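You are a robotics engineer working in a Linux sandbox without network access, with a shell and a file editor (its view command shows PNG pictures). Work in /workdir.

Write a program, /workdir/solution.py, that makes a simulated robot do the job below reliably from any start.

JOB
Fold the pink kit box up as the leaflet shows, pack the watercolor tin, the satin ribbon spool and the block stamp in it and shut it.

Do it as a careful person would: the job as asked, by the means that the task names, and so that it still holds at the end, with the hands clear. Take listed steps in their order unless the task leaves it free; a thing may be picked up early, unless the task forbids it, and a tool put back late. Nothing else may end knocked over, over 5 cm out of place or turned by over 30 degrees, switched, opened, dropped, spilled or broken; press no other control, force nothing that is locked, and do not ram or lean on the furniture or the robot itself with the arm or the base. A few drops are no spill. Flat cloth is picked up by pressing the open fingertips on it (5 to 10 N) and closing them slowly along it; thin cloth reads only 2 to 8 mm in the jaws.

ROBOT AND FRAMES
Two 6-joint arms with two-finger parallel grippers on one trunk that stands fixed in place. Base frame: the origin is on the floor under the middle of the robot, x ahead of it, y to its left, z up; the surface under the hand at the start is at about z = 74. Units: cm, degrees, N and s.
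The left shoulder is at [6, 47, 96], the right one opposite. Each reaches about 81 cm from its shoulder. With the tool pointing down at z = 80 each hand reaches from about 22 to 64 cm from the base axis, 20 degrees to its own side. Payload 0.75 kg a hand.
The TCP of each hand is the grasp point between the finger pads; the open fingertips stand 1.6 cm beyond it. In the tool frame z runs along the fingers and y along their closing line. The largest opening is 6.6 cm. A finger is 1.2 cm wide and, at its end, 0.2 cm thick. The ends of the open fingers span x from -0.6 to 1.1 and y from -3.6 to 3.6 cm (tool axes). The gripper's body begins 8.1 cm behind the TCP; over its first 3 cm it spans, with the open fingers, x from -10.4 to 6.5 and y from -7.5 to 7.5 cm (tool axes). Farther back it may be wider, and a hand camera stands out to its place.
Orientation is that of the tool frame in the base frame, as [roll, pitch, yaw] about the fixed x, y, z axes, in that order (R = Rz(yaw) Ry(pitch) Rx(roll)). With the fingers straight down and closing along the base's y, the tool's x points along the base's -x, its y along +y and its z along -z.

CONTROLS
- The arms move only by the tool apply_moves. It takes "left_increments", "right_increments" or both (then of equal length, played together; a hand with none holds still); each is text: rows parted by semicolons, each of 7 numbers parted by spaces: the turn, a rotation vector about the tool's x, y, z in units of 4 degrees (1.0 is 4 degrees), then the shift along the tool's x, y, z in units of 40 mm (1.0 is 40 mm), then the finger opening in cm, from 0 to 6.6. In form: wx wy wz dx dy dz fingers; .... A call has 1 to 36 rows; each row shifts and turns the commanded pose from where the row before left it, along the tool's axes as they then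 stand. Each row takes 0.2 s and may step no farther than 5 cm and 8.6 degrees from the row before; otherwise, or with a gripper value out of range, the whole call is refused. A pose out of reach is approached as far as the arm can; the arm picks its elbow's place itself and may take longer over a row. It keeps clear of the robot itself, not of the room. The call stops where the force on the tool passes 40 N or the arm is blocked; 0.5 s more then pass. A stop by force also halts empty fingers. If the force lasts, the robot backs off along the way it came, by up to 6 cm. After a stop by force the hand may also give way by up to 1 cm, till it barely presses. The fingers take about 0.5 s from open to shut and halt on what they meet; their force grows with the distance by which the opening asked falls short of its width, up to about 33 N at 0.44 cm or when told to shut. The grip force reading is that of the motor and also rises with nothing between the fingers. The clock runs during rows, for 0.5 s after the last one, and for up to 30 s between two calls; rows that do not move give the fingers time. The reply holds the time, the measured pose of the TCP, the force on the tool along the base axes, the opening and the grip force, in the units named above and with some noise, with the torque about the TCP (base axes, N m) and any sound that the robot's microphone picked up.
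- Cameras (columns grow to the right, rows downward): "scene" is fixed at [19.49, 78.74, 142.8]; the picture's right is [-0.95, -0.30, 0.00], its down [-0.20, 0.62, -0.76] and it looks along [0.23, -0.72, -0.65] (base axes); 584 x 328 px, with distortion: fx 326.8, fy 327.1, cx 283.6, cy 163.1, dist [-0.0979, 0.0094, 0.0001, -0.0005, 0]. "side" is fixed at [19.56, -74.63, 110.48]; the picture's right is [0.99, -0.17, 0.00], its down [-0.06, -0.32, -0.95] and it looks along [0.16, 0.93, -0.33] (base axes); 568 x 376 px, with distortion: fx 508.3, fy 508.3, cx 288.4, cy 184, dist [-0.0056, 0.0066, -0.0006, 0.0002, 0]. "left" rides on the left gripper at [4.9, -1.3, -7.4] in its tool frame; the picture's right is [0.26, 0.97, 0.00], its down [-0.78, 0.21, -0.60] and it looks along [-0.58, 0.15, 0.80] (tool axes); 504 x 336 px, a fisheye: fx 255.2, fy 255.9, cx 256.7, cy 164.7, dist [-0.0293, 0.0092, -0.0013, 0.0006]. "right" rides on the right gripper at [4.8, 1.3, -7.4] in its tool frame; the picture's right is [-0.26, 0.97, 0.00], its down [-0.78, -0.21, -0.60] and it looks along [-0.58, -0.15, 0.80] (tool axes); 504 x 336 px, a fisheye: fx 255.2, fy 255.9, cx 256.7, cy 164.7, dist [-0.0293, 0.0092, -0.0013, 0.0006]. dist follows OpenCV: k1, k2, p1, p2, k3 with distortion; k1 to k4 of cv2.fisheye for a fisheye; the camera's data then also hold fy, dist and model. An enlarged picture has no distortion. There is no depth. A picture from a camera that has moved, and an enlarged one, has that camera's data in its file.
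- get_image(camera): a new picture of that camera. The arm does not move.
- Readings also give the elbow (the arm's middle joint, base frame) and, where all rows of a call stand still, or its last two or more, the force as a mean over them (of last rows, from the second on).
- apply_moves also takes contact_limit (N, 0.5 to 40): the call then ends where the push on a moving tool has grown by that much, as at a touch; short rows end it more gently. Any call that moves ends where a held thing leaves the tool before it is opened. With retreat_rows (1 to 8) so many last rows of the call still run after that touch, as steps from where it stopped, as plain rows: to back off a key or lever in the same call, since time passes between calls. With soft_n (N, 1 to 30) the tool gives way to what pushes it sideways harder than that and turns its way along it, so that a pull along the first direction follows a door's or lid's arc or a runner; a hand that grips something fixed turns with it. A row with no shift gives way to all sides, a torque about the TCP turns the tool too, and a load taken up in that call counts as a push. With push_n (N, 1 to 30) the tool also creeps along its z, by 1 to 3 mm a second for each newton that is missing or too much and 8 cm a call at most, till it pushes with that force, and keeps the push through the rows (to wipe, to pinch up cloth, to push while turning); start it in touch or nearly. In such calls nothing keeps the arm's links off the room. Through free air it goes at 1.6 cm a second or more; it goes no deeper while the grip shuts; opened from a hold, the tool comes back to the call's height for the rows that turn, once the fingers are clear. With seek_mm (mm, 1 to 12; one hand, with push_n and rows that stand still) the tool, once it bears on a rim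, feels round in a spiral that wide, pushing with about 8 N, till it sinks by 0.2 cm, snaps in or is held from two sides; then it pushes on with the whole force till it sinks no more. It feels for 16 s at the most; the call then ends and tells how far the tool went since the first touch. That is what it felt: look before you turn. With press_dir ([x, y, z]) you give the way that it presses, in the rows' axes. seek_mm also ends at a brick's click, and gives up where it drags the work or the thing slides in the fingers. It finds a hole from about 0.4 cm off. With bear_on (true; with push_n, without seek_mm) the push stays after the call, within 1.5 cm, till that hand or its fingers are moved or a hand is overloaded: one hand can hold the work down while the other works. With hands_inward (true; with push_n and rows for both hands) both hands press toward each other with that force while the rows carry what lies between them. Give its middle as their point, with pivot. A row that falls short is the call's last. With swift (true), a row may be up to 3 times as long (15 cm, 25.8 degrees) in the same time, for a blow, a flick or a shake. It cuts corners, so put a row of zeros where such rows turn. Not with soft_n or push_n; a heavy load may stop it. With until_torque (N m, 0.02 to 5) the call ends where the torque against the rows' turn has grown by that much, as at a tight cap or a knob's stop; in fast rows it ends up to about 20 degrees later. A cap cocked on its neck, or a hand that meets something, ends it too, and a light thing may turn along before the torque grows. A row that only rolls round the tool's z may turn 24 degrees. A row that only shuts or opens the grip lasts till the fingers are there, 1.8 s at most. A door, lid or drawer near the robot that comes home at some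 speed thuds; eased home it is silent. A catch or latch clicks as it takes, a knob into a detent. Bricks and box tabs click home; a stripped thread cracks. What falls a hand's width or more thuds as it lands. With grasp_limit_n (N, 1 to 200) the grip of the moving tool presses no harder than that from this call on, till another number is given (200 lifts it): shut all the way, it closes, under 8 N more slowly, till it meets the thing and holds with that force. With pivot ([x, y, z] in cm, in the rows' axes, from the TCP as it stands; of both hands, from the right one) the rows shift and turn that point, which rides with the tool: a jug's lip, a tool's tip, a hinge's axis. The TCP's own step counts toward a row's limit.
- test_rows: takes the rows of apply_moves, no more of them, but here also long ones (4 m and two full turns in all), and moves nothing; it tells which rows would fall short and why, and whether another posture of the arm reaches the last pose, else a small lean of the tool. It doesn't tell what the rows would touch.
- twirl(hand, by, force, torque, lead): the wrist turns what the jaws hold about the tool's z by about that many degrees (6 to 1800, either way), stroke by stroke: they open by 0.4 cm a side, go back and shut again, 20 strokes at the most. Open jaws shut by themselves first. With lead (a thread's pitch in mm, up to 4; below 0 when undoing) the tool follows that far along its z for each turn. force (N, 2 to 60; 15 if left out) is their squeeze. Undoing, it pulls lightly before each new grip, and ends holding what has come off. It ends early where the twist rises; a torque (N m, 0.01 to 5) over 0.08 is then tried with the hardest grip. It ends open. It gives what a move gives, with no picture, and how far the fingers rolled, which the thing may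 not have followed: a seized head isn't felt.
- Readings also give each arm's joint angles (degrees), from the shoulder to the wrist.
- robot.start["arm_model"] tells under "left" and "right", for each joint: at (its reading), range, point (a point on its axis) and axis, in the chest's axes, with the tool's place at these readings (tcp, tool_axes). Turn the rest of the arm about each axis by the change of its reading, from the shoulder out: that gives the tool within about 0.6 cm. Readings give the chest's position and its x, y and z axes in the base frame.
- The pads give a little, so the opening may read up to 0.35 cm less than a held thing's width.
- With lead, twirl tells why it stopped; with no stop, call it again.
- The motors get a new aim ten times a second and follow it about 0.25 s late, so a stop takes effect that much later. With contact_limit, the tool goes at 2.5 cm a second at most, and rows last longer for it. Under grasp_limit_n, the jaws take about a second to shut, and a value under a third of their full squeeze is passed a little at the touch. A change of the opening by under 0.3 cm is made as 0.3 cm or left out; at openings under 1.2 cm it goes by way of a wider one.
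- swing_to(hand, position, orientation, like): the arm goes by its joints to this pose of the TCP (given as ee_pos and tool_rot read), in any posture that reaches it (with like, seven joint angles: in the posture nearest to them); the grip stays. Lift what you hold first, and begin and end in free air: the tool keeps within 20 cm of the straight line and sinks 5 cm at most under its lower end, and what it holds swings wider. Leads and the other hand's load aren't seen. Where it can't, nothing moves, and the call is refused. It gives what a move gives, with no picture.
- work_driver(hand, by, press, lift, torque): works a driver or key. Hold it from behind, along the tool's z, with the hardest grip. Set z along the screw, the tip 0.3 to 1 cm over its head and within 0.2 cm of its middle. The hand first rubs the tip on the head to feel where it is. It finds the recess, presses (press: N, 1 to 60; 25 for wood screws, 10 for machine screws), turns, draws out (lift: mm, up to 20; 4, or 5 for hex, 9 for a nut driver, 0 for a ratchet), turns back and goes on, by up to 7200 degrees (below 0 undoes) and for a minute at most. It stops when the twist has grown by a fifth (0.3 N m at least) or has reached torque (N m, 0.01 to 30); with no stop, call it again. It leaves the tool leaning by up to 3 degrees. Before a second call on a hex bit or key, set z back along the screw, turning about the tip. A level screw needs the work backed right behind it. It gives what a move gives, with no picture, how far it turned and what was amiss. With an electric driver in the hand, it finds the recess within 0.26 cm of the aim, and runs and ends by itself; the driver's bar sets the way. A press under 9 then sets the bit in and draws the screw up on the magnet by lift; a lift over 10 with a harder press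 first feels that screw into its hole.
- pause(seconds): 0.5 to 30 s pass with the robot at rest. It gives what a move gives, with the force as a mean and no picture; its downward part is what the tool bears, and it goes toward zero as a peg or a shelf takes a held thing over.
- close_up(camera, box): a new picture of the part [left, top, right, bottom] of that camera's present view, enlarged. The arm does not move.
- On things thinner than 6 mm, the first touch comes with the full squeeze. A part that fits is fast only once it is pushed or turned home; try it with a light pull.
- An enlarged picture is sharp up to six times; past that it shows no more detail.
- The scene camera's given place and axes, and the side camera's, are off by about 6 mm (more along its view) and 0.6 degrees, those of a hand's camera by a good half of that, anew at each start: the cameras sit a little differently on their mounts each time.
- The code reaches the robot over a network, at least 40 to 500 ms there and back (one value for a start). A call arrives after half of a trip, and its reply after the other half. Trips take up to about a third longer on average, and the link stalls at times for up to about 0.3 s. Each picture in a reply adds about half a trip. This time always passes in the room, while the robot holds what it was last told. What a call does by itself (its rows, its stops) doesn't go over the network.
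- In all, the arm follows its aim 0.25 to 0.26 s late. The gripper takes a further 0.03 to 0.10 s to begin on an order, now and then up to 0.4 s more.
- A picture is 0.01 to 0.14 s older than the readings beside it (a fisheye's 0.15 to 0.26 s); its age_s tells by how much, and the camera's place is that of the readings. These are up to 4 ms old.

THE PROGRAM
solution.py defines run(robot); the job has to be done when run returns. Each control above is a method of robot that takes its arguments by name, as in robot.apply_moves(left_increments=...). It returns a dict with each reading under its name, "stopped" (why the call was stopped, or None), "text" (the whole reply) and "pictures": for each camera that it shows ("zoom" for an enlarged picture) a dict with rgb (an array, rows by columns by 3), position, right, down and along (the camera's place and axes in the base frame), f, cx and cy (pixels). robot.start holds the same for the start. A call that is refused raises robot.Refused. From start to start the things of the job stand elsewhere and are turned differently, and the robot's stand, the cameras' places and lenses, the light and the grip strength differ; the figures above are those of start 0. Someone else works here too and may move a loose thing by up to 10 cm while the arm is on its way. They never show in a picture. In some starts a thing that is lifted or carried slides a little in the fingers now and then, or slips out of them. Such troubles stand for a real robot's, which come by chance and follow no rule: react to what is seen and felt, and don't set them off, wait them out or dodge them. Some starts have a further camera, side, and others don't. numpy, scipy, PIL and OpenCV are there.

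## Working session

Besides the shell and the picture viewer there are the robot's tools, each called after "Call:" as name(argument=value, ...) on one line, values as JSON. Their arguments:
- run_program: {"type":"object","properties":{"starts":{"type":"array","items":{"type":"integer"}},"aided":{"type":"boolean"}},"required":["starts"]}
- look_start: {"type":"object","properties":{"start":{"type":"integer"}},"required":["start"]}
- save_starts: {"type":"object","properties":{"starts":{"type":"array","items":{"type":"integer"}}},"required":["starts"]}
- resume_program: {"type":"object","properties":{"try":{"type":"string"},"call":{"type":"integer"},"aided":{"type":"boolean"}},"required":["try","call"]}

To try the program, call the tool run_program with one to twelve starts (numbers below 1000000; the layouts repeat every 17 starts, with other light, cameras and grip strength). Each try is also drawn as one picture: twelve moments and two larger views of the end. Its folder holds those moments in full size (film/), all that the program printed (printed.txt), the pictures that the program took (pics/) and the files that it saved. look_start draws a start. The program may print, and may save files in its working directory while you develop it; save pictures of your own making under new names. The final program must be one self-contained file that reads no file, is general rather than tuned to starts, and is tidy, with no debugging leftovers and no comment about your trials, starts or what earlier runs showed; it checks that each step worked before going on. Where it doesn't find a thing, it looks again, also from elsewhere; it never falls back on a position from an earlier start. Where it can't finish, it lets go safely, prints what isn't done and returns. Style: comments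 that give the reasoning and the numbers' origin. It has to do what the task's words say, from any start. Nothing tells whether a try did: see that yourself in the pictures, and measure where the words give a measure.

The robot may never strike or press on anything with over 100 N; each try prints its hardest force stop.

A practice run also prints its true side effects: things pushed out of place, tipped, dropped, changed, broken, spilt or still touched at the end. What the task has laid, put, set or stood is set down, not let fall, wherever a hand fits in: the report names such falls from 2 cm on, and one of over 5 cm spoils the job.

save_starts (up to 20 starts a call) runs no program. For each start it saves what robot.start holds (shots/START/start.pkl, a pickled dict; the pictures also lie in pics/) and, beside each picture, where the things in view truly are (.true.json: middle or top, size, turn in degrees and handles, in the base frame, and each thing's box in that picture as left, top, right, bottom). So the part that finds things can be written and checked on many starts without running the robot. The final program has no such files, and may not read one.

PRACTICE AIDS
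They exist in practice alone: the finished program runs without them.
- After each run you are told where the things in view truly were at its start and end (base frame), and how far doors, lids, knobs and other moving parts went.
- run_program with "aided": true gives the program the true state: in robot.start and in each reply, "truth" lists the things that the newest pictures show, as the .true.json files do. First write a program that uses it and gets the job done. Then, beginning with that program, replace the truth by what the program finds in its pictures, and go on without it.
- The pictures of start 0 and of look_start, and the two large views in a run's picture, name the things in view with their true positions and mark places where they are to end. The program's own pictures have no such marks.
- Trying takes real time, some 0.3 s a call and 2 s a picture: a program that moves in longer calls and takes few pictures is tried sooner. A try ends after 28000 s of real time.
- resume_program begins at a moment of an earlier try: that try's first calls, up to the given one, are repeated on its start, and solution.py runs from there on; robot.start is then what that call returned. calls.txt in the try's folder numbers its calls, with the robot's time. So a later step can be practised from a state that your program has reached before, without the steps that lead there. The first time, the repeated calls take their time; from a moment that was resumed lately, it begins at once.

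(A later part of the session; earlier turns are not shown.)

```bash
cd /workdir && cat src/f_fold.py
```

```text
# ---------------------------------------------------------------- folding

REACH = {"side": 6.23, "wing": 5.43, "inner": 5.98}       # from hinge to free edge
FORK = 6.0
SHOULDER_WAY = {"left": Y, "right": -Y}


def kind(name):
    return name.rstrip("LR")


def set_after(fold):
    """The angle that a crease keeps after it has been held at this one for some seconds."""
    return 0.585 * fold


class Folder(Watcher):
    def __init__(self, robot):
        super().__init__(robot)
        self.tries = Counter()      # how often each fold has been tried

    def at(self, point, z, y, finger=0.0):
        """hand(), with the point and the directions in the box frame."""
        return self.track.box @ hand(vec(*point), z, y, finger)

    def along(self, direction):
        return self.track.box[:3, :3] @ direction

    def hinge_of(self, name, shift):
        """A point on a hinge whose parent lies flat, and the way out from it (box frame)."""
        p = PANELS[name]
        return p.hinge + shift * np.abs(p.axis), np.cross(Z, p.axis)

    def come_to(self, *aims):
        """Hands come to their poses, (arm, pose, opening) each, and see that the box is still there."""
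        before = self.track.box
        self.play(*[Path(arm).over(pose, 10, gap=gap).wait(1) for arm, pose, gap in aims])
        self.see(*[aim[0] for aim in aims])
        if gap_between(before, self.track.box)[0] > 1.5:
            raise Trouble("the box has been moved")

    def hold(self, arm, spot, lean, force=15.0):
        """Shut fingertips press the board on the table."""
        def pose(up=0.0):
            return self.at((*spot, HALF + up), leaning(lean, SHOULDER_WAY[arm.side]), -self.closing(arm))
        self.come_to((arm, pose(3), 0))
        self.play(Path(arm).to(pose(0.3), 4).wait(1))
        self.play(Path(arm).to(pose(), 1.5).to(pose(), push=-force * Z, rows=3).wait(1), free=False)

    def closing(self, arm):
        """The closing line across the box that has the hand's camera look toward its middle."""
        return X if arm.side == "left" else -X

    def insist(self, arm, pose, way, tries=5):
        """The soft arm falls short against a load: aim on by as much as is missing along way."""
        for _ in range(tries):
            missing = np.dot(apply(pose, TIP) - apply(arm.true(), TIP), way)
            self.note("insist", None, missing)
            if missing < 0.1:
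                break
            p = Path(arm)
            p.pose = shifted(p.pose, min(missing, 0.6) * way)
            self.play(p.wait(2), free=False)

    def let_go(self, arm, height=10.0):
        p = Path(arm).to(arm.wish, rows=2)
        self.play(p.by(max(TABLE_Z + height - apply(p.pose, TIP)[2], 0) * Z))

    def pressing(self, arm, start, end):
        """The easiest pose in which shut fingertips press at start and can go on to end; or None."""
        way, _ = arm.way_to(start)
        poses = [hand(start, leaning(lean, -way), np.cross(Z, way)) for lean in (10, 20, 30, 40, 45, 50)]
        costs = [arm.strain(T) + arm.strain(shifted(T, end - start)) for T in poses]
        return poses[np.argmin(costs)] if min(costs) < np.inf else None

    def slide(self, goal, spots):
        """Fingertips press on the blank, each hand's at its spot, and draw it over the table to goal."""
        start = self.track.box
        poses = {arm: self.pressing(arm, apply(start, spot), apply(goal, spot)) for arm, spot in spots.items()}

        def pose(arm, s, up=0.0):
            return shifted(poses[arm], apply(blend(start, goal, s), spots[arm]) - apply(start, spots[arm]) + up * Z)
        self.come_to(*[(arm, pose(arm, 0, 3), 0) for arm in spots])
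        self.play(*[Path(arm).to(pose(arm, 0, 0.3), 4).wait(1) for arm in spots])
        paths = [Path(arm).to(pose(arm, 0), 1.5).to(pose(arm, 0), push=-7 * Z, rows=3) for arm in spots]
        cm, deg = gap_between(start, goal)
        for s in np.linspace(0, 1, int(cm + 0.4 * deg) + 3):
            for p in paths:
                way = unit(pose(p.arm, s + 0.01)[:3, 3] - pose(p.arm, s)[:3, 3])
                p.to(pose(p.arm, s), 100, push=3 * way - 7 * Z)
        self.play(*[p.wait(2).to(p.pose, rows=2).by(10 * Z).grip(OPEN, 3) for p in paths])
        self.track.place_box(goal, 1, 3)

    def pinch_up(self, arm, name, shift, lean, y, roll):
        """Lifts a flat panel. The outer fingertip slides over the table till it pushes the free edge,
        which leaves the inner one just behind the crease. That presses down, the fingers take the
        panel by its width, and the hand rolls about the crease. The grip is light, since a pad that is
        squeezed in by as much as the board is thick jumps over the edge; so the hand also draws
        inward, which keeps the outer pad on the edge."""
        hinge, out = self.hinge_of(name, shift)
        s, length, axis = np.sign(np.dot(y, out)), REACH[kind(name)], PANELS[name].axis
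        span = min(length + 0.37, OPEN)
        outer, inner, inward = TIP + s * span / 2 * Y, TIP - s * span / 2 * Y, -self.along(out)

        def at_edge(clear, up=0.0, tilt=5.0):
            edge = hinge + (length + clear) * out + (up - HALF) * Z
            return self.track.box @ turn_about(edge, axis, -tilt) @ hand(edge, lean, y, s * span / 2)

        def tip():      # how far the outer one is from the edge, and above the table
            off = apply(arm.true(), outer) - apply(at_edge(0), outer)
            self.note("tip", None, -np.dot(off, inward), off[2])
            return -np.dot(off, inward), off[2]

        def rolled(angle, gap=span - 0.1):
            return turn_about(apply(flat, inner), self.along(axis), angle) @ flat @ frame(p=-s * (span - gap) / 2 * Y)
        self.come_to((arm, at_edge(1.2, 2.5), span))
        for low in (0.05, 0.2, 0.35):
            # A joint that turns back shifts the tip by more than the board is thick, so the approach is shallow.
            self.play(Path(arm).to(at_edge(1.6, 0.8), 5).to(at_edge(1.1, 0.5), 2).wait(1))
            tip()
            self.play(Path(arm).to(at_edge(0.6, 0.3), 2).wait(1))
            tip()
            p = Path(arm).to(at_edge(0.3, 0.05 - low), 2)
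            for clear in (-0.5, -0.9, -1.3, -1.7):      # a tip that rubs on the table stays behind
                self.play(p.to(at_edge(clear, -low), 2, push=(1 - clear) * inward - Z, at=outer).wait(1), free=False)
                p = Path(arm)
                if tip()[0] < -0.25:
                    break
            if tip()[1] < 0.2:
                break
            self.play(Path(arm).to(at_edge(clear, 1)))
            self.see(arm)
        # Both tips bear at 2.3 degrees: the board's thickness over the span. Near the shoulder the
        # joints' friction adds so much to the force that is read, that a harder press would be stopped.
        flat = at_edge(tip()[0] - 0.2, tilt=2.3)
        press = 2 * inward - np.interp(arm.way_to(flat[:3, 3])[1], (45, 58), (12, 16)) * Z
        p = Path(arm).to(flat, push=2 * inward - 2 * Z, at=outer, rows=3).to(flat, push=press, at=inner, rows=4)
        self.play(p.wait(1), free=False)
        tip()
        p = Path(arm).grip(length - 0.8).to(rolled(0), push=press + 1.5 * inward, at=inner, rows=3).wait(3)
        for angle in np.linspace(0, roll, int(roll / 5) + 1)[1:]:
            p.to(rolled(angle), push=press + 1.5 * inward, at=inner)
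        self.play(p.wait(12), free=False, grasp_limit_n=(9, 7, 5)[self.tries[name] % 3])
        self.note("pinch", name, arm.opening)
        p = Path(arm).grip(OPEN).to(rolled(roll, OPEN), rows=3).wait(1)
        self.play(p.by(3 * Z).to(shifted(rolled(0, OPEN), 7 * Z)), grasp_limit_n=200)
        self.track.expect_fold(name, 18, 3)

    def fold_over(self, arm, name, shift, lean, y, fold, hold=35):
        """The outer finger takes a raised panel by its edge and carries it round to the angle fold.

        A wing is so far from the holding hand that a level push would turn the box. There the pad
        is tilted over the edge and bears down on it, so that the lid's friction on the table holds.
        """
        hinge, out = self.hinge_of(name, shift)
        s, length, wing = np.sign(np.dot(y, out)), REACH[kind(name)], kind(name) == "wing"
        start, rest = self.track.angles[name], set_after(fold)

        def along_panel(angle):
            return rot(PANELS[name].axis, angle) @ out

        def pose(angle, tilted, clear=0.0):
            tilt, gap = (np.interp(angle, (60, 85, 125, 160), (25, 45, 45, 8)), 3) if tilted else (0, OPEN)
            bite = np.interp(angle, (60, 125, 160), (0.9, 1.1, 1.4)) if tilted else 1.4
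            tip = length * along_panel(angle) + HALF * along_panel(angle - 90) - bite * along_panel(max(angle, 90 + tilt))
            tip[2] = max(tip[2], -0.05)
            pose = self.at(hinge + tip + clear * out, rot(PANELS[name].axis, tilt) @ lean, y, s * gap / 2)
            return dict(pose=pose, gap=gap, at=TIP + s * gap / 2 * Y)
        first = pose(start, wing, 0.9)
        p = Path(arm).over(first["pose"], 9, gap=first["gap"])
        for angle in np.linspace(start, fold, int((fold - start) / 7) + 2):
            push = -4 * out if angle < 55 and not wing else np.interp(angle, (120, 155), (1.5, 5)) * along_panel(angle + 90)
            push -= np.interp(angle, (65, 85, 125, 150), (0, 6, 5, 0)) * wing * along_panel(angle)
            p.to(**pose(angle, wing), speed=5, push=self.along(push))
        self.play(p, free=False)
        self.insist(arm, p.pose, self.along(along_panel(fold + 90)))
        self.play(Path(arm).wait(hold), free=False)
        self.note("over", name)
        p = Path(arm).to(**pose(fold, False), rows=4 * wing)
        for angle in np.linspace(fold, rest - 14, 8):
            p.to(**pose(angle, False), speed=8)
        self.play(p.by(4 * Z))
        self.track.expect_fold(name, rest, 4)
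        if not wing:        # its ears have met the flat walls on the way, which bent them back
            for end in ("front", "back"):
                self.track.expect_fold(end + "ear" + name[-1], -42, 5)

    def fold_ear(self, arm, name, fold=153.0):
        """The outer finger sweeps the ear round, low and with its upright pad, so that the side wall
        does not tip in. Then it goes outside that wall and backs it while the inner one creases the ear."""
        s, e = (1 if name.endswith("R") else -1), (1 if name.startswith("back") else -1)
        y, lean, height, radius = self.closing(arm), leaning(42 if e > 0 else 33, e * Y), 1.6, 4.3
        tilt = np.tan(np.radians(90 - self.track.angles["side" + name[-1]]))

        def pose(angle, gap, finger, out=0.0):
            c, n = cis(angle)
            out += SIDE_U - radius * n + HALF * c - 0.2 * (finger * c < 0) * finger
            return self.at((s * out, e * (EAR_V + radius * c + HALF * n + 0.42), height), lean, y, finger * s * y[0] * gap / 2)

        def backed(angle, slack=0.0):
            gap = 2 * HALF + radius * cis(angle)[1] + slack
            return dict(pose=pose(angle, gap, -1), gap=gap)
        start = min(self.track.angles[name], 0) - 12
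        wide = 6 * max(tilt, 0) - 2.2 * cis(start)[1]       # the leaning finger must pass the ear's end too
        p = Path(arm).over(pose(start, 3 + wide, 1, wide), 9, gap=3 + wide)
        for angle in np.linspace(start, 98, 14):
            p.to(pose(angle, 3, 1), 5, push=self.along(vec(-s * cis(angle)[0], -e * cis(angle)[1], 0)), gap=3)
        p.to(pose(98, 0.6, 1), gap=0.6, rows=3).wait(2).to(pose(84, 0.6, -1), 3).to(**backed(84, 1.0), rows=6).wait(1)
        arc = [(95, 0.4), (105, 0.1), (115, 0), (125, 0), (135, 0), (145, 0), (fold, 0)]
        for angle, slack in arc:
            p.to(**backed(angle, slack), speed=4, rows=2)
        self.play(p.wait(20), free=False)
        self.note("ear", name, arm.opening)
        p = Path(arm)       # a side wall that is pushed out stays out, so the hand keeps leaning on it
        for angle, slack in [(a, 0) for a, _ in arc[-2::-1]] + [(85, 0), (72, 1.2)]:
            p.to(**backed(angle, slack), speed=8, push=self.along(-0.7 * s * X * (angle > 90)))
        self.play(p.by(6.5 * Z))
        self.track.expect_fold(name, set_after(fold), 4)

    def raise_front(self, arm, top=72.0):
        """The lower finger hooks under the inner wall's edge and stands the whole front up."""
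        lean, bent = leaning(35, -Y), self.track.angles["inner"]

        def pose(front):
            frames = panel_frames(dict(self.track.angles, front=front, rim=0.3 * front, inner=bent + 0.3 * front))
            tip = apply(frames["inner"], (0, -19.0, -HALF))
            edge = apply(frames["inner"], (0, -20.6, -HALF))
            tip[2] = max(min(tip[2], edge[2] - 2.2), -0.05) if front < 35 else tip[2]
            tip[1] = min(tip[1], edge[1] + 0.7 * (edge[2] - tip[2])) if front < 35 else tip[1]
            return self.at(tip, lean, Y, -OPEN / 2)
        p = Path(arm).over(shifted(pose(0), self.along(-2.5 * Y)), 9, gap=OPEN)
        self.play(p.through([pose(f) for f in np.linspace(0, top, 15)], 7).wait(20), free=False)
        self.note("raised", "front")
        self.play(Path(arm).through([pose(f) for f in np.linspace(top, 36, 6)], 8).by(self.along(-5.5 * lean)))
        for name, angle, sd in (("front", 42, 4), ("rim", 2, 1), ("inner", bent + 2, 2)):
            self.track.expect_fold(name, angle, sd)

    def on(self, name, point, z, x, finger=0.0, **angles):
        """tool() in the frame of a panel, at these fold angles."""
        return self.track.box @ panel_frames(dict(self.track.angles, **angles))[name] @ tool(vec(*point), z, np.cross(z, x), finger)

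    def roll_in(self, arm):
        """The far fingertip stands the front up and rolls the inner wall down over the ears.

        Of two creases in a row, the one that bears more moment takes the whole fold. So the finger
        first pushes just past the rim, which folds that, and only then farther out on the inner wall.
        """
        def touch(front, rim, inner, r, lean, gap, clear=0.05):
            T = panel_frames(dict(a, front=front, rim=max(rim, a["rim"]), inner=max(inner, a["inner"])))["inner"]
            tip = apply(T, (0, -WALL_V - HEIGHT - ROLL - r, -HALF - clear))
            return self.at(tip, leaning(lean, -Y), Y, gap / 2), self.along(T[:3, 2])
        a = self.track.angles
        pose, _ = touch(a["front"], a["rim"], a["inner"], 1.3, 62, 3, 1.2)
        p = Path(arm).by(self.along(-2 * Y)).grip(3).to(shifted(pose, self.along(-3 * Y))).to(pose, 4)
        for front in np.linspace(a["front"], 90, 6):
            pose, way = touch(front, 5, a["inner"] + 6, 1.3, 62, 3)
            p.to(pose, 4, push=1.5 * way)
        # The push is level at first: one that bears down on the steep board would slide to the crease.
        # Lean and opening keep the near fingertip 2 to 4 mm off the front wall, where it would stick.
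        for rim, inner, r, lean, gap, forward, down in (
                (12, 24, 1.3, 62, 3, 4, 0), (25, 28, 1.2, 55, 3, 5, 1), (40, 31, 1.1, 50, 3, 4, 4), (55, 32, 1.0, 47, 3, 2, 7),
                (70, 32, 0.9, 42, 2.6, 0, 8), (85, 33, 0.9, 41, 2.6, -1, 7), (92, 35, 1.2, 35, 2.6, -2, 6.5),
                (92, 40, 2.2, 18, 3.1, -2, 4.5), (90, 50, 3.2, 8, 3.3, -1, 2), (90, 58, 4.5, 0, 3.5, -1, 1)):
            p.to(touch(90, rim, inner, r, lean, gap)[0], 2, push=self.along(vec(0, forward, -down)), gap=gap, rows=3).wait(1)
        self.play(p.to(self.astride(2.9, 1.2), 2, gap=2.9, rows=3), free=False)

    def astride(self, gap, height):
        """The upright hand over the front wall, with the near fingertip on its outer face."""
        return self.at((0, -WALL_V - HALF - 0.05, height), -Z, Y, -gap / 2)

    def work_tabs(self, arm):
        """The tabs meet the floor 2 cm short of their slots and must ride up to get on, so the fingers
        rise as they shut. The slots leave only 1.4 mm of play: the fingers draw the wall down both
        while they squeeze and while they ease. Tells whether the wall has come upright."""
        squeezes = [0.8, 0.9]
        for _ in range(6):
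            self.play(Path(arm).to(self.astride(1.0, 1.9), 2, gap=squeezes[0], rows=8).wait(2), free=False)
            self.note("squeezed", "tabs")
            p = Path(arm)
            if arm.opening < 1.0:
                squeezes.pop(0)
                p.to(self.astride(1.0, 1.5), 2, push=-12 * Z, rows=4).wait(2).grip(1.2, 3)
            self.play(p.to(p.pose, gap=2.0, rows=2).to(self.astride(1.6, 0.9), 3, rows=2), free=False)
            self.note("eased", "tabs")
            if not squeezes:
                return True
        return False

    def press_rim(self, arm):
        pose = self.at((0, -7.0, HEIGHT + 0.25), leaning(15, -Y), Y)
        p = Path(arm).to(self.astride(1.2, 1.2), 3, gap=2.6, rows=2).by(7 * Z)
        self.play(p.to(shifted(pose, 1.5 * Z), gap=0, rows=4).to(shifted(pose, 0.4 * Z), 3).wait(2))
        self.settle(arm)
        self.play(Path(arm).to(shifted(pose, -0.2 * Z), 2, push=-14 * Z, rows=6).wait(3).to(pose, rows=2).by(2 * Z))
        self.note("pressed", "tabs")

    def hold_front(self, arm):
        """The hand takes the double wall and bears down on it."""
        self.come_to((arm, self.at((0, -7.3, 8.5), -Z, Y), 3))
        pose = self.at((0, -7.3, 3.0), -Z, Y)
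        self.play(Path(arm).to(shifted(pose, 4.5 * Z), 5).to(pose, 5).wait(1))
        self.settle(arm)
        self.play(Path(arm).grip(0.5, 4).to(pose, push=-8 * Z, rows=3).wait(1), free=False)

    def carry(self, holder, goal):
        """The holding hand slides the box over the table."""
        move = goal @ inv(self.track.box)
        p = Path(holder).to(holder.wish, rows=2).to(move @ holder.wish, 6, 15).wait(2)
        self.play(p.to(p.pose, push=-8 * Z, rows=3).wait(1), free=False)
        self.track.place_box(goal, 1, 3)

    def on_lid(self, back, lid, r, lean, clear=0.0):
        """The shut fingertips on the lid's outer face, r from its hinge."""
        F = panel_frames(dict(self.track.angles, back=back, lid=lid))["lid"]
        T = tool(apply(F, (0, WALL_V + HEIGHT + r, -HALF - clear)), leaning(lean, Y), X)
        return self.track.box @ shifted(T, -0.48 * abs(T[:3, 0] @ F[:3, 2]) * F[:3, 2])

    def raise_back(self, arm, holder, r, top=86.0):
        """The holding hand tips the box onto its front edge, which lifts the lid off the table;
        the other one goes under its far end, r from the hinge, and stands back wall and lid up."""
        def pose(back, out=0.0):
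            return self.on_lid(back, 0.1 * back, r + out, np.interp(back, (10, 50), (50, 62)))
        level = holder.wish
        edge = apply(self.track.box, (0, -WALL_V - HALF, -HALF))
        self.play(Path(arm).over(pose(7, 8), 12, gap=0))
        self.play(Path(holder).to(turn_about(edge, self.along(X), 12) @ level, rows=6), free=False)
        self.play(Path(arm).to(pose(7), 8).to(pose(14), 8), free=False)
        self.note("hooked", "back")
        self.play(Path(holder).to(level, rows=6).to(level, push=-8 * Z, rows=2), free=False)
        self.play(Path(arm).through([pose(f) for f in np.linspace(14, top, 16)], 10).wait(35), free=False)
        self.note("raised", "back")
        self.play(Path(arm).through([pose(f) for f in np.linspace(top, 25, 10)], 10).to(pose(25, 6)))
        self.track.expect_fold("back", 36, 5)

    def fork(self, back, lid, r, clear=0.0, behind=0.0):
        """The upper fingertip on the lid, r from its hinge, and the lower one behind the back wall."""
        F = panel_frames(dict(self.track.angles, back=back, lid=lid))["lid"]
        tip = apply(F, (0, WALL_V + HEIGHT + r, -HALF - clear))
        lean = min(np.degrees(np.arccos(np.clip((WALL_V + HALF + behind - tip[1]) / FORK, 0, 1))), 62)
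        return self.at(tip, leaning(lean, Y), Y, -FORK / 2)

    def shut_lid(self, arm, helper):
        """One hand brings the lid over and backs the box; the other steadies it by the rim and then
        tucks the flap in, whose edge swings 1 cm wide of the front wall unless bent past 101 degrees."""
        def front(v, height):
            return self.at((0, v, height), leaning(57, -Y), Y)

        def on_flap(lid, flap, r, clear=0.0):
            F = panel_frames(dict(self.track.angles, back=90, lid=lid, flap=flap))["flap"]
            return front(*apply(F, (0, WALL_V + HEIGHT + LID_LEN + r, -HALF - clear))[1:])

        def closing(lid, behind=0.0):
            return self.fork(90, lid, np.interp(lid, (58, 90), (5.3, 5.7)), -0.15, behind)
        back, bent = self.track.angles["back"], self.track.angles["flap"]
        rim = front(-7.1, HEIGHT + 0.3)
        self.play(Path(arm).over(self.fork(back - 8, 0, 21), 21, gap=FORK).to(self.fork(back - 8, 0, 12.8), 8),
                  Path(helper).over(shifted(rim, Z), 10, gap=0).wait(1))
        self.play(Path(helper).to(rim, 2).to(rim, push=-7 * Z, rows=3), free=False)
        p = Path(arm).through([self.fork(a, 0, np.interp(a, (62, 90), (12.8, 5.3))) for a in np.linspace(back, 90, 14)], 8)
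        self.play(p.through([closing(a, 0.3) for a in np.linspace(0, 60, 13)], 4).wait(15), free=False)
        self.note("lid", "lid")
        p = Path(helper).to(rim, rows=2).to(front(-12.5, 8)).to(front(-12.5, 16)).to(on_flap(56, bent, 3.6, 1.5))
        self.play(p, Path(arm).wait(6).to(closing(60), rows=3), free=False)
        self.note("ready", "lid")
        self.play(Path(helper).through([on_flap(59, a, 3.6) for a in np.linspace(bent, 112, 9)], 4), free=False)
        self.note("tuck", "lid")
        p, q = Path(arm), Path(helper)
        for a in np.linspace(60, 78, 10):
            p.to(closing(a), 100, 100, rows=2)
            q.to(on_flap(a - 1, 112, np.interp(a, (71, 78), (3.6, 2.1))), 100, 100, rows=2)
        self.play(p, q, free=False)
        self.note("tuck", "lid")
        self.play(Path(helper).to(front(-11, 10), 6).to(front(-18, 16)))
        self.note("tuck", "lid")
        self.play(Path(arm).through([closing(a) for a in np.linspace(78, 90, 6)], 3).wait(5), free=False)
        self.note("home", "lid")
        self.press_lid(helper)
        self.play(Path(arm).by(self.along(vec(0, 0.5, 1)), 1).by(8 * Z))

    def press_lid(self, arm):
        """Shut fingertips push the lid down just behind its flap till it is flush; friction holds it."""
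        pose = self.at((0, -5.3, HEIGHT + HALF + 0.1), leaning(30, -Y), Y)
        self.play(Path(arm).over(shifted(pose, 3.5 * Z), 13, gap=0).wait(1))
        self.settle(arm)
        self.play(Path(arm).to(shifted(pose, Z), 2).to(pose, 1).wait(2), free=False)
        self.insist(arm, pose, -Z)
        self.play(Path(arm).wait(35), free=False)
        self.note("pressed", "lid", apply(arm.true(), TIP) - apply(pose, TIP))
        self.play(Path(arm).by(2 * Z, 2).by(6 * Z))

    def bend_wing(self, arm, name, fold=112.0):
        """The fingers take a wing by its faces from the lid's far end and turn it about its crease."""
        s, (c, n) = (1 if name.endswith("R") else -1), cis(15)
        z = -vec(s * n, c, 0)

        def pose(angle, out=0.0):
            return self.on(name, vec(s * 11.8, 24.0, 0) - out * z, z, vec(s * c, -n, 0), **{name: angle})
        start, rest = self.track.angles[name] + 14, 0.53 * fold      # a flat grip is at the wrist's end
        up = 9 * self.on("lid", (0, 0, 0), Z, X)[:3, 2]
        p = Path(arm).by(up).to(shifted(pose(start, 5), up), gap=5).to(pose(start, 5)).to(pose(start), 6).wait(1)
        self.play(p.grip(0, 5).through([pose(a) for a in np.linspace(start, fold, 12)], 8).wait(10), free=False)
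        self.note("bent", name, arm.opening)
        self.play(Path(arm).through([pose(a) for a in np.linspace(fold, rest, 6)], 8).grip(3, 3).to(pose(rest, 5), 8))
        self.track.expect_fold(name, rest, 5)

    def bend_flap(self, arm, fold=100.0):
        """The fingers shut on the flap and turn it about its crease while the lid goes down onto
        the table, which is to back it for the wings' hard creasing."""
        def pose(back, angle, out=0.0):
            return self.on("flap", (0, 31.6 + out, 0), -Y, -X, back=back, lid=0, flap=angle)
        back = self.track.angles["back"]
        p = Path(arm)
        p.to(p.pose @ frame(p=-5 * Z)).to(pose(back, 0, 5), gap=OPEN).to(pose(back, 0), 6).wait(1).grip(0, 6)
        self.play(p.through([pose(max(back * (1 - a / 78), 0.3), a) for a in np.linspace(0, fold, 16)], 8).wait(30), free=False)
        self.note("bent", "flap", arm.opening)
        rest = set_after(fold)
        p = Path(arm).through([pose(0.3, a) for a in np.linspace(fold, rest, 6)], 8)
        self.play(p.grip(3, 3).to(pose(0.3, rest, out=7), 8))
        for name, angle in (("back", 2), ("lid", 0), ("flap", rest)):
            self.track.expect_fold(name, angle, 5)

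    def note(self, *words):
        pass
```

```bash
cd /workdir && cat src/h_job.py src/g_pack.py
```

```text
# ---------------------------------------------------------------- the job

# Where the box lies for each part of the work: the narrow strip that both hands reach.
FOR_FOLDING = flat_pose(40, 5, TABLE_Z + HALF, 0)
FOR_PACKING = flat_pose(39.5, -3.5, TABLE_Z + HALF, 0)


class Job(Packer):
    def angle(self, name):
        return self.track.angles[name]

    def look_round(self):
        """Finds the blank, learns from it how the hands and cameras truly sit, and finds the things."""
        for side, arm in self.arms.items():
            mount = seat_camera(arm, self.first[side])
            if mount is not None:
                arm.mount = mount
        found = self.find_box(list(self.first.values()))
        if found.share() < 0.5:
            self.rest(self.left, self.right)
            found = self.find_box([self.picture(name) for name in self.first])
        if found.share() < 0.5:
            raise Trouble("the box is not to be found")
        self.adopt(found)
        self.rest(self.left, self.right)
        self.see(self.left, self.right)
        for arm, v in ((self.left, 4), (self.right, -10)):
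            for height, swing in ((16, -50), (9, 0), (12, 50)):
                if self.look_at(arm, apply(self.track.box, (0, v, 0)), height, swing):
                    self.see(arm)
            self.rest(arm)
        self.survey(list(SIZE))

    def calibrate(self):
        """Looks at the blank from postures like those of the work: position, fingers, closing line."""
        left = (((-4, 16, 16), (0, 0, -1), (0, 1, 0)), ((2, 14, 10), (0.3, -0.3, -1), (-1, 0.5, 0)),
                ((-6, 22, 12), (-0.3, 0.1, -1), (0, 1, 0)), ((-2, 14, 10), (0.1, -0.4, -1), (1, 0.1, 0)))
        right = (((-6, -14, 16), (0, 0.2, -1), (0, 1, 0)), ((-4, -14, 10), (0, 0.3, -1), (1, 0.5, 0)),
                 ((0, -12, 12), (0.3, 0.5, -1), (0, 1, 0)), ((-2, -12, 10), (0.1, 0.4, -1), (-1, 0.1, 0)))
        for pair in zip(left, right):
            self.play(*[Path(arm).to(self.at(p, vec(*z), vec(*y))).wait(1)
                        for arm, (p, z, y) in zip((self.left, self.right), pair)])
            self.see(self.left, self.right)

    def lay_out(self, off=0.0, within=1.0):
        """Draws the blank to its place, or that much farther off. It takes two fingertips far apart to turn it."""
        place = shifted(FOR_FOLDING, off * X)
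        for _ in range(6):
            start, goal = self.track.box, place
            cm, deg = gap_between(start, place)
            v = -3 if self.angle("front") > 5 else -12 if self.angle("inner") > 5 else -17.5     # on what is still flat
            spots = {self.left: vec(0, 21, HALF), self.right: vec(0, v, HALF)}
            if any(self.pressing(arm, apply(start, spot), apply(goal, spot)) is None for arm, spot in spots.items()):
                spots, goal = {self.left: vec(0, 5, HALF)}, shifted(start, 0.6 * (goal - start)[:3, 3])
            self.clear_way([blend(start, goal, s) for s in np.linspace(0, 1, 7)] + [FOR_FOLDING])
            if cm < within and deg < 3.5 * within:
                return
            self.rest(*[arm for arm in self.arms.values() if arm not in spots or abs(arm.wish[1, 3]) < 15])
            self.slide(goal, spots)
            self.see(*spots)
        raise Trouble("the blank does not slide to its place")

    def bend(self, arm, name, least, move, *arguments):
        """Makes a move, and once more if need be, till its fold is seen to stay at the least angle."""
        for _ in range(2):
            before = self.angle(name)
            if before < least:
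                self.tries[name] += 1
                move(arm, name, *arguments)
                self.see(arm, **{name: (min(before, 0) - 7, least + 15)})
        if self.angle(name) < least:
            raise Trouble("the fold %s does not stay" % name)

    def make_ready(self):
        self.lay_out(-1)
        self.rest(self.left, self.right)
        self.calibrate()

    def break_creases(self):
        """The far side is at the end of the left hand's reach, and the near one close to the arms' platform."""
        def pinch(arm, name, off, *how):
            self.lay_out(off, within=1 if arm is self.left else 2.5)
            self.make_room(self.right if arm is self.left else self.left)
            self.pinch_up(arm, name, *how)
        self.bend(self.left, "sideR", 12, pinch, -1, 6, leaning(12, Y), X, 40)
        self.bend(self.left, "sideL", 12, pinch, 0.5, 4, leaning(8, Y), X, 40)
        self.bend(self.right, "inner", 12, pinch, 0.5, -1.8, leaning(18, -X), Y, 46)     # the rim takes 10 degrees

    def sides(self):
        self.lay_out()
        self.make_room(self.left)
        self.hold(self.right, (0, -5.5), 27)
        for name in ("sideR", "sideL"):
            self.bend(self.left, name, 84, self.fold_over, 4, leaning(22, Y), X, 157)
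        self.make_room(self.left)
        self.let_go(self.right)

    def make_room(self, arm):
        s = 1 if arm is self.left else -1
        self.play(Path(arm).over(self.at((-2, s * 18, 14), leaning(20, s * Y), self.closing(arm)), 14))

    def front_ears(self):
        self.lay_out()
        self.make_room(self.right)
        self.hold(self.left, (0, 5), 33)
        for name in ("frontearR", "frontearL"):
            self.bend(self.right, name, 80, self.fold_ear)

    def judge_roll(self):
        """The rolled wall is pink before pink, which leaves its three folds vague. But only a few
        states can come about: upright, sprung back after the whole roll or a part, or not rolled."""
        self.make_room(self.right)
        views, fits = self.see(self.right, front=(30, 90)), []
        for state in ((90, 72, 107), (51, 53, 64), (50, 57, 40), (43, 2, 18)):
            guess = self.track.copy()
            for name, angle in zip(("front", "rim", "inner"), state):
                guess.expect_fold(name, angle, 3)
            fits.append(guess.fitted(views))
        self.adopt(max(fits, key=Tracker.score))

    def front_wall(self):
        if not self.left.touching:
            self.lay_out(within=3)
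            self.make_room(self.right)
            self.hold(self.left, (0, 5), 33)
        for name in ("sideL", "sideR", "frontearL", "frontearR", "inner"):      # the wall will hide the ears
            del self.tries[name]
        self.bend(self.right, "front", 33, lambda arm, _: self.raise_front(arm))
        for _ in range(4):
            if self.tries["roll"]:
                self.judge_roll()
            if self.angle("front") < 80:
                self.heard = ""
                self.roll_in(self.right)
            else:
                self.play(Path(self.right).over(self.astride(1.2, 7.5), 9, gap=3.4).to(self.astride(1.2, 1.2), 6), free=False)
            self.tries["roll"] += 1
            self.work_tabs(self.right)
            self.press_rim(self.right)
            if "click" in self.heard:
                break
        else:
            raise Trouble("the tabs do not click home")
        for name in HINGES:
            if name.startswith(("side", "front", "rim", "inner")):
                self.track.expect_fold(name, {"rim": 84, "inner": 95.5}.get(name, 90), LOCKED)
                del self.tries[name]
        self.let_go(self.left)

    def take_box(self, goal):
        if not self.right.touching:
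            self.rest(self.left)
            self.hold_front(self.right)
        for _ in range(3):
            cm, deg = gap_between(self.track.box, goal)
            if cm < 0.8 and deg < 3:
                break
            self.carry(self.right, goal)
            self.see(self.left)

    def back_ears(self):
        self.take_box(FOR_FOLDING)
        for name in ("backearR", "backearL"):
            self.bend(self.left, name, 78, self.fold_ear)

    def lift_lid(self):
        self.bend(self.left, "back", 24, lambda arm, _: self.raise_back(arm, self.right, 17.8 if self.angle("flap") < 15 else 11.5))

    def bend_lid_parts(self):
        self.take_box(FOR_FOLDING)
        self.lift_lid()
        for name in ("wingL", "wingR"):
            self.bend(self.left, name, 30, self.bend_wing)
        self.bend(self.left, "flap", 40, lambda arm, _: self.bend_flap(arm))

    def crease_wings(self):
        self.take_box(FOR_FOLDING)
        self.play(Path(self.right).to(self.right.wish, push=-20 * Z, rows=3), free=False)
        for name in ("wingR", "wingL"):
            self.bend(self.left, name, 88, self.fold_over, 2.1, leaning(0, Y), X, 160)

    def open_for_packing(self):
        if self.angle("back") < 24:
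            self.take_box(FOR_FOLDING)
            self.lift_lid()
            self.play(Path(self.left).by(10 * Z))
        self.take_box(FOR_PACKING)
        self.play(Path(self.right).to(self.right.wish, rows=2).grip(3, 3).by(7 * Z))
        self.see(self.left, self.right)

    def fill(self):
        for name in PACKED:
            if name not in self.packed:
                self.pack(name)

    def shut(self):
        def ajar():
            return 180 - self.angle("back") - self.angle("lid")
        self.see(self.left, self.right)
        self.tries["lid"] += 1
        if ajar() < 15:
            self.press_lid(self.right)
        else:
            cm, deg = gap_between(self.track.box, FOR_PACKING)
            if cm > 2.5 or deg > 8:
                self.open_for_packing()
            self.shut_lid(self.left, self.right)
        self.rest(self.left, self.right)
        for name in ("back", "lid", "flap", "wingL", "wingR"):
            self.track.expect_fold(name, 90, 2)
        self.see(self.left, self.right, lid=(30, 90))
        if ajar() > 3:
            raise Trouble("the lid does not stay shut")

    def steps(self):
        return [("find the box and the things", self.look_round), ("lay the blank out", self.make_ready),
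                ("break the creases", self.break_creases),
                ("fold the sides up", self.sides), ("fold the front ears in", self.front_ears),
                ("roll the front wall in", self.front_wall), ("fold the back ears in", self.back_ears),
                ("bend the wings and the flap", self.bend_lid_parts), ("crease the wings", self.crease_wings),
                ("raise the back wall", self.open_for_packing), ("pack the things", self.fill),
                ("shut the lid", self.shut)]

    def attempt(self, step):
        """After a mishap the hands clear away, the box is measured anew, and the step goes on
        from what is seen to be done."""
        for tries in range(4):
            try:
                if tries:
                    self.take_stock()
                step()
                return True
            except (Trouble, self.robot.Refused) as why:
                print("Trouble:", why)
            self.withdraw()
        return False

    def take_stock(self):
        """Any fold that has been begun, or that of a move cut short, may be other than expected."""
        if self.things:
            self.see(self.left, self.right, **{name: (-49, 105) for name in HINGES if name in self.tries})


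def run(robot):
    job = Job(robot)
    steps = job.steps()
    while steps and job.attempt(steps[0][1]):
        steps.pop(0)
    print("Not done: " + "; ".join(what for what, _ in steps) if steps else "The box is packed and shut.")


# ---------------------------------------------------------------- packing

# Places on the box's floor (u, v), with the long sides along v.
# They leave room for the fingers' backs beside each thing, and for wings and flap along the walls.
PACKED = {SPOOL: (2.8, 3.5), STAMP: (3.0, -2.7), TIN: (-2.75, 0.2)}


def grips(name):
    """Ways to hold a thing: lean, the way it leans, width in the jaws, tool pose in the thing's frame."""
    length, width, _ = SIZE[name]
    for turn in range(0, 360, {TIN: 180, SPOOL: 20, STAMP: 90}[name]):
        way, across = rot(Z, turn)[:, :2].T
        for lean in (0, 8, 20, 30, 40):
            for s in (-1, 1):
                end = 0.25 * Z - 0.7 * np.tan(np.radians(lean)) * way       # the pads' middle is on the thing's
                yield lean, turn, length if turn % 180 == 90 else width, hand(end, leaning(lean, way), s * across)


def in_the_way(name, pose, boxes, spare=0.0):
    """Whether a thing lies where the blank, or a finger beside it, passes at any of these poses."""
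    u, v, _ = np.vstack([apply(inv(box), footprint(name, pose)) for box in boxes]).T
    u = np.abs(u) - spare
    return np.any((v < 36) & (v + spare > -np.select([u < 3.5, u < 10, u < 17.5], [25.5, 22.3, 16], -36)))


class Packer(Folder):
    def __init__(self, robot):
        super().__init__(robot)
        self.packed = set()

    def room(self, name, points):
        """How far these points stay from the other things."""
        return min([distance_to(n, T, points).min() for n, T in self.things.items() if n != name], default=9)

    def inside(self, name):
        u, v, _ = apply(inv(self.track.box), footprint(name, self.things[name])).T
        return np.abs(u).max() < SIDE_U + 0.3 and np.abs(v).max() < WALL_V + 0.3

    def best_move(self, arm, name, goals, most_lean=40):
        """The easiest grip that can take a thing and set it on one of goals(turn), a list with the
        best first: (grip, width, goal), or None."""
        options = []
        for lean, turn, width, grip in grips(name):
            start = self.things[name] @ grip
            if lean <= most_lean and (most_lean > 8 or width == SIZE[name][1]):
                room = self.room(name, apply(start, [TIP + s * (width / 2 + 0.9) * Y for s in (-1, 1)]))
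                cost = arm.strain(start) + lean / 15 + 3 * max(2 - room, 0) + width / 4
                if cost < np.inf and room > 0.9:
                    options.append((cost, turn, grip, width))
        moves = []
        for cost, turn, grip, width in sorted(options, key=lambda o: o[0])[:20]:
            for rank, goal in enumerate(goals(turn)[:25]):
                total = cost + arm.strain(goal @ grip) + rank / 10
                if total < np.inf:
                    moves.append((total, grip, width, goal))
                    break
        return min(moves, key=lambda m: m[0])[1:] if moves else None

    def check_grip(self, arm, width):
        if abs(arm.opening - width + 0.1) > 0.45:
            raise Slipped("the fingers hold nothing of that width")

    def move_thing(self, arm, name, grip, width, goal):
        """Picks a thing up and sets it down at goal. It travels low, and rises only to pass a wall.
        Nothing is done if a last look from above finds it gone from its place. Tells whether the
        fingers still held it when it touched down."""
        before = self.things[name]
        above = shifted(before @ grip @ frame(p=2 * X), 7 * Z)
        self.play(Path(arm).over(above, 10, gap=OPEN).wait(1))
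        if not self.spot(name, arm, before[:3, 3]) or gap_between(before, self.things[name])[0] > 1.5:
            return False
        start, end, placed = self.things[name] @ grip, goal @ grip, False
        self.play(Path(arm).to(shifted(start, 2.2 * Z), 8, gap=min(width + 1.8, OPEN)).wait(1))
        self.settle(arm)
        self.play(Path(arm).to(start, 4).wait(1), free=False)
        try:
            self.play(Path(arm).grip(0, 7), free=False, grasp_limit_n=18)
            self.check_grip(arm, width)
            p = Path(arm).by(2.4 * Z, 6)
            way = np.linspace(0, 1, 30)[:, None] * (start - end)[:3, 3]
            if self.walled_in(goal[:3, 3]):
                for d in [d for d in way if self.box_distance(end[:3, 3] + d) > SIZE[name][0] / 2 + 2.5][:1]:
                    p.to(shifted(end, d * (1, 1, 0) + 2.4 * Z), 14, 45)
                self.play(p.wait(1), carrying=True)
                self.check_grip(arm, width)
                in_box = inv(self.track.box) @ goal
                self.see()
                goal = self.track.box @ in_box
                end = goal @ grip
                p = Path(arm).by(5.2 * Z, 14).to(shifted(end, 7.4 * Z), 16, 42).wait(1)
            self.play(p.to(shifted(end, 2.4 * Z), 14, 45).wait(1), carrying=True)
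            self.play(Path(arm).to(shifted(end, 0.5 * Z), 5).to(shifted(end, -0.05 * Z), 2).wait(1), free=False, carrying=True)
            self.check_grip(arm, width)
            self.things[name], placed = goal, True
        except Slipped:
            self.things[name] = arm.true() @ inv(grip)
            self.things[name][2, 3] = TABLE_Z
        except Trouble as why:
            print("The %s is put back: %s" % (name, why))
            self.play(Path(arm).over(shifted(start, 0.5 * Z), 8).to(start, 2).wait(1), free=False)
        self.play(Path(arm).grip(width + 0.6, 4).by(9 * Z, 8), grasp_limit_n=200)
        return placed

    def draw_near(self, arm, name):
        """Shut fingertips press on a thing's top and draw it toward the shoulder, by the freest way."""
        pose = self.things[name]
        top = pose[:3, 3] + SIZE[name][2] * Z
        way, far = arm.way_to(top)
        shifts = [rot(Z, a) @ -way * np.clip(far - 54, 4, 13) for a in (0, -15, 15, -30, 30, -45, 45)]

        def freedom(shift):
            swept = np.vstack([footprint(name, shifted(pose, s * shift)) for s in (0.3, 0.6, 1)])
            return min(self.room(name, swept), min(map(self.box_distance, swept)), 2.5)
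        shift = max(shifts, key=freedom)
        start, end = (self.pressing(arm, point, point) for point in (top, top + shift))
        if start is None or end is None:
            raise Trouble("the %s is out of reach" % name)
        self.play(Path(arm).over(shifted(start, 2 * Z), 10, gap=0).wait(1))
        self.settle(arm, shifted(start, 0.5 * Z))
        p = Path(arm).to(start, 1.5).to(start, push=-5 * Z, rows=3)
        p.to(end, 5, push=2 * unit(shift) - 5 * Z).wait(1)
        self.play(p.to(p.pose, rows=2).by(8 * Z))
        self.things[name] = shifted(pose, shift)

    def free_places(self, name, xs, ys, fits):
        """Poses on the table that fit, with finger room all round; the nearest to the grid's middle first."""
        places = []
        for pose in (flat_pose(x, y, TABLE_Z, yaw) for x in xs for y in ys for yaw in range(0, 360, 30)):
            points = footprint(name, pose)
            room = self.room(name, points)
            if room > 2.5 and fits(pose) and self.on_table(points + 0.6 * (points - pose[:3, 3])):
                places.append((np.hypot(pose[0, 3] - np.mean(xs), pose[1, 3] - ys[0]) - 2 * min(room, 4.5), pose))
        return [pose for _, pose in sorted(places, key=lambda place: place[0])]

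    def clear_way(self, boxes):
        """Things in the blank's way are set aside on the right, from where they are packed later.
        Those that only the left hand can take, it first sets down between the hands."""
        def far(pose):
            return self.right.way_to(pose[:3, 3])[1]

        def misplaced(name):
            return in_the_way(name, self.things[name], boxes) or far(self.things[name]) > 71
        for _ in range(12):
            name = min(filter(misplaced, SIZE), key=lambda n: far(self.things[n]), default=None)
            if name is None:
                return
            self.locate(name)
            if not misplaced(name):
                continue
            aside = self.free_places(name, range(32, 60, 3), range(-24, -42, -2),
                                     lambda T: 33 < far(T) < 55 and not in_the_way(name, T, boxes, 1.5))
            between = self.free_places(name, range(35, 45, 3), range(2, -12, -2), lambda T: far(T) < 56)
            for arm, other, places in ((self.right, self.left, aside), (self.left, self.right, between)):
                def facing(turn):       # the places at which this grip leans toward the shoulder
                    return [T for T in places if np.dot(rot(Z, yaw_of(T) + turn)[:, 0], arm.way_to(T[:3, 3])[0]) < -0.9]
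                move = self.best_move(arm, name, facing)
                if move:
                    self.rest(other)
                    self.move_thing(arm, name, *move)
                    self.locate(name)
                    break
            else:
                self.draw_near(self.nearer(self.things[name][:3, 3]), name)
        raise Trouble("no room can be made for folding")

    def pack(self, name):
        def places(turn):
            return [self.track.box @ flat_pose(*PACKED[name], HALF, -90 - turn)]
        for _ in range(8):
            self.locate(name)
            if self.inside(name):
                return
            move = self.best_move(self.right, name, places, most_lean=8)
            if not move:
                self.draw_near(self.right, name)
            elif self.move_thing(self.right, name, *move):
                # Walls and shade may hide it now, so the touch counts unless it is seen elsewhere.
                foot = self.things[name][:3, 3]
                self.look_at(self.right, foot)
                self.spot(name, self.right, foot)
                if self.inside(name):
                    self.packed.add(name)
                    return
        raise Trouble("the %s does not get into the box" % name)
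```

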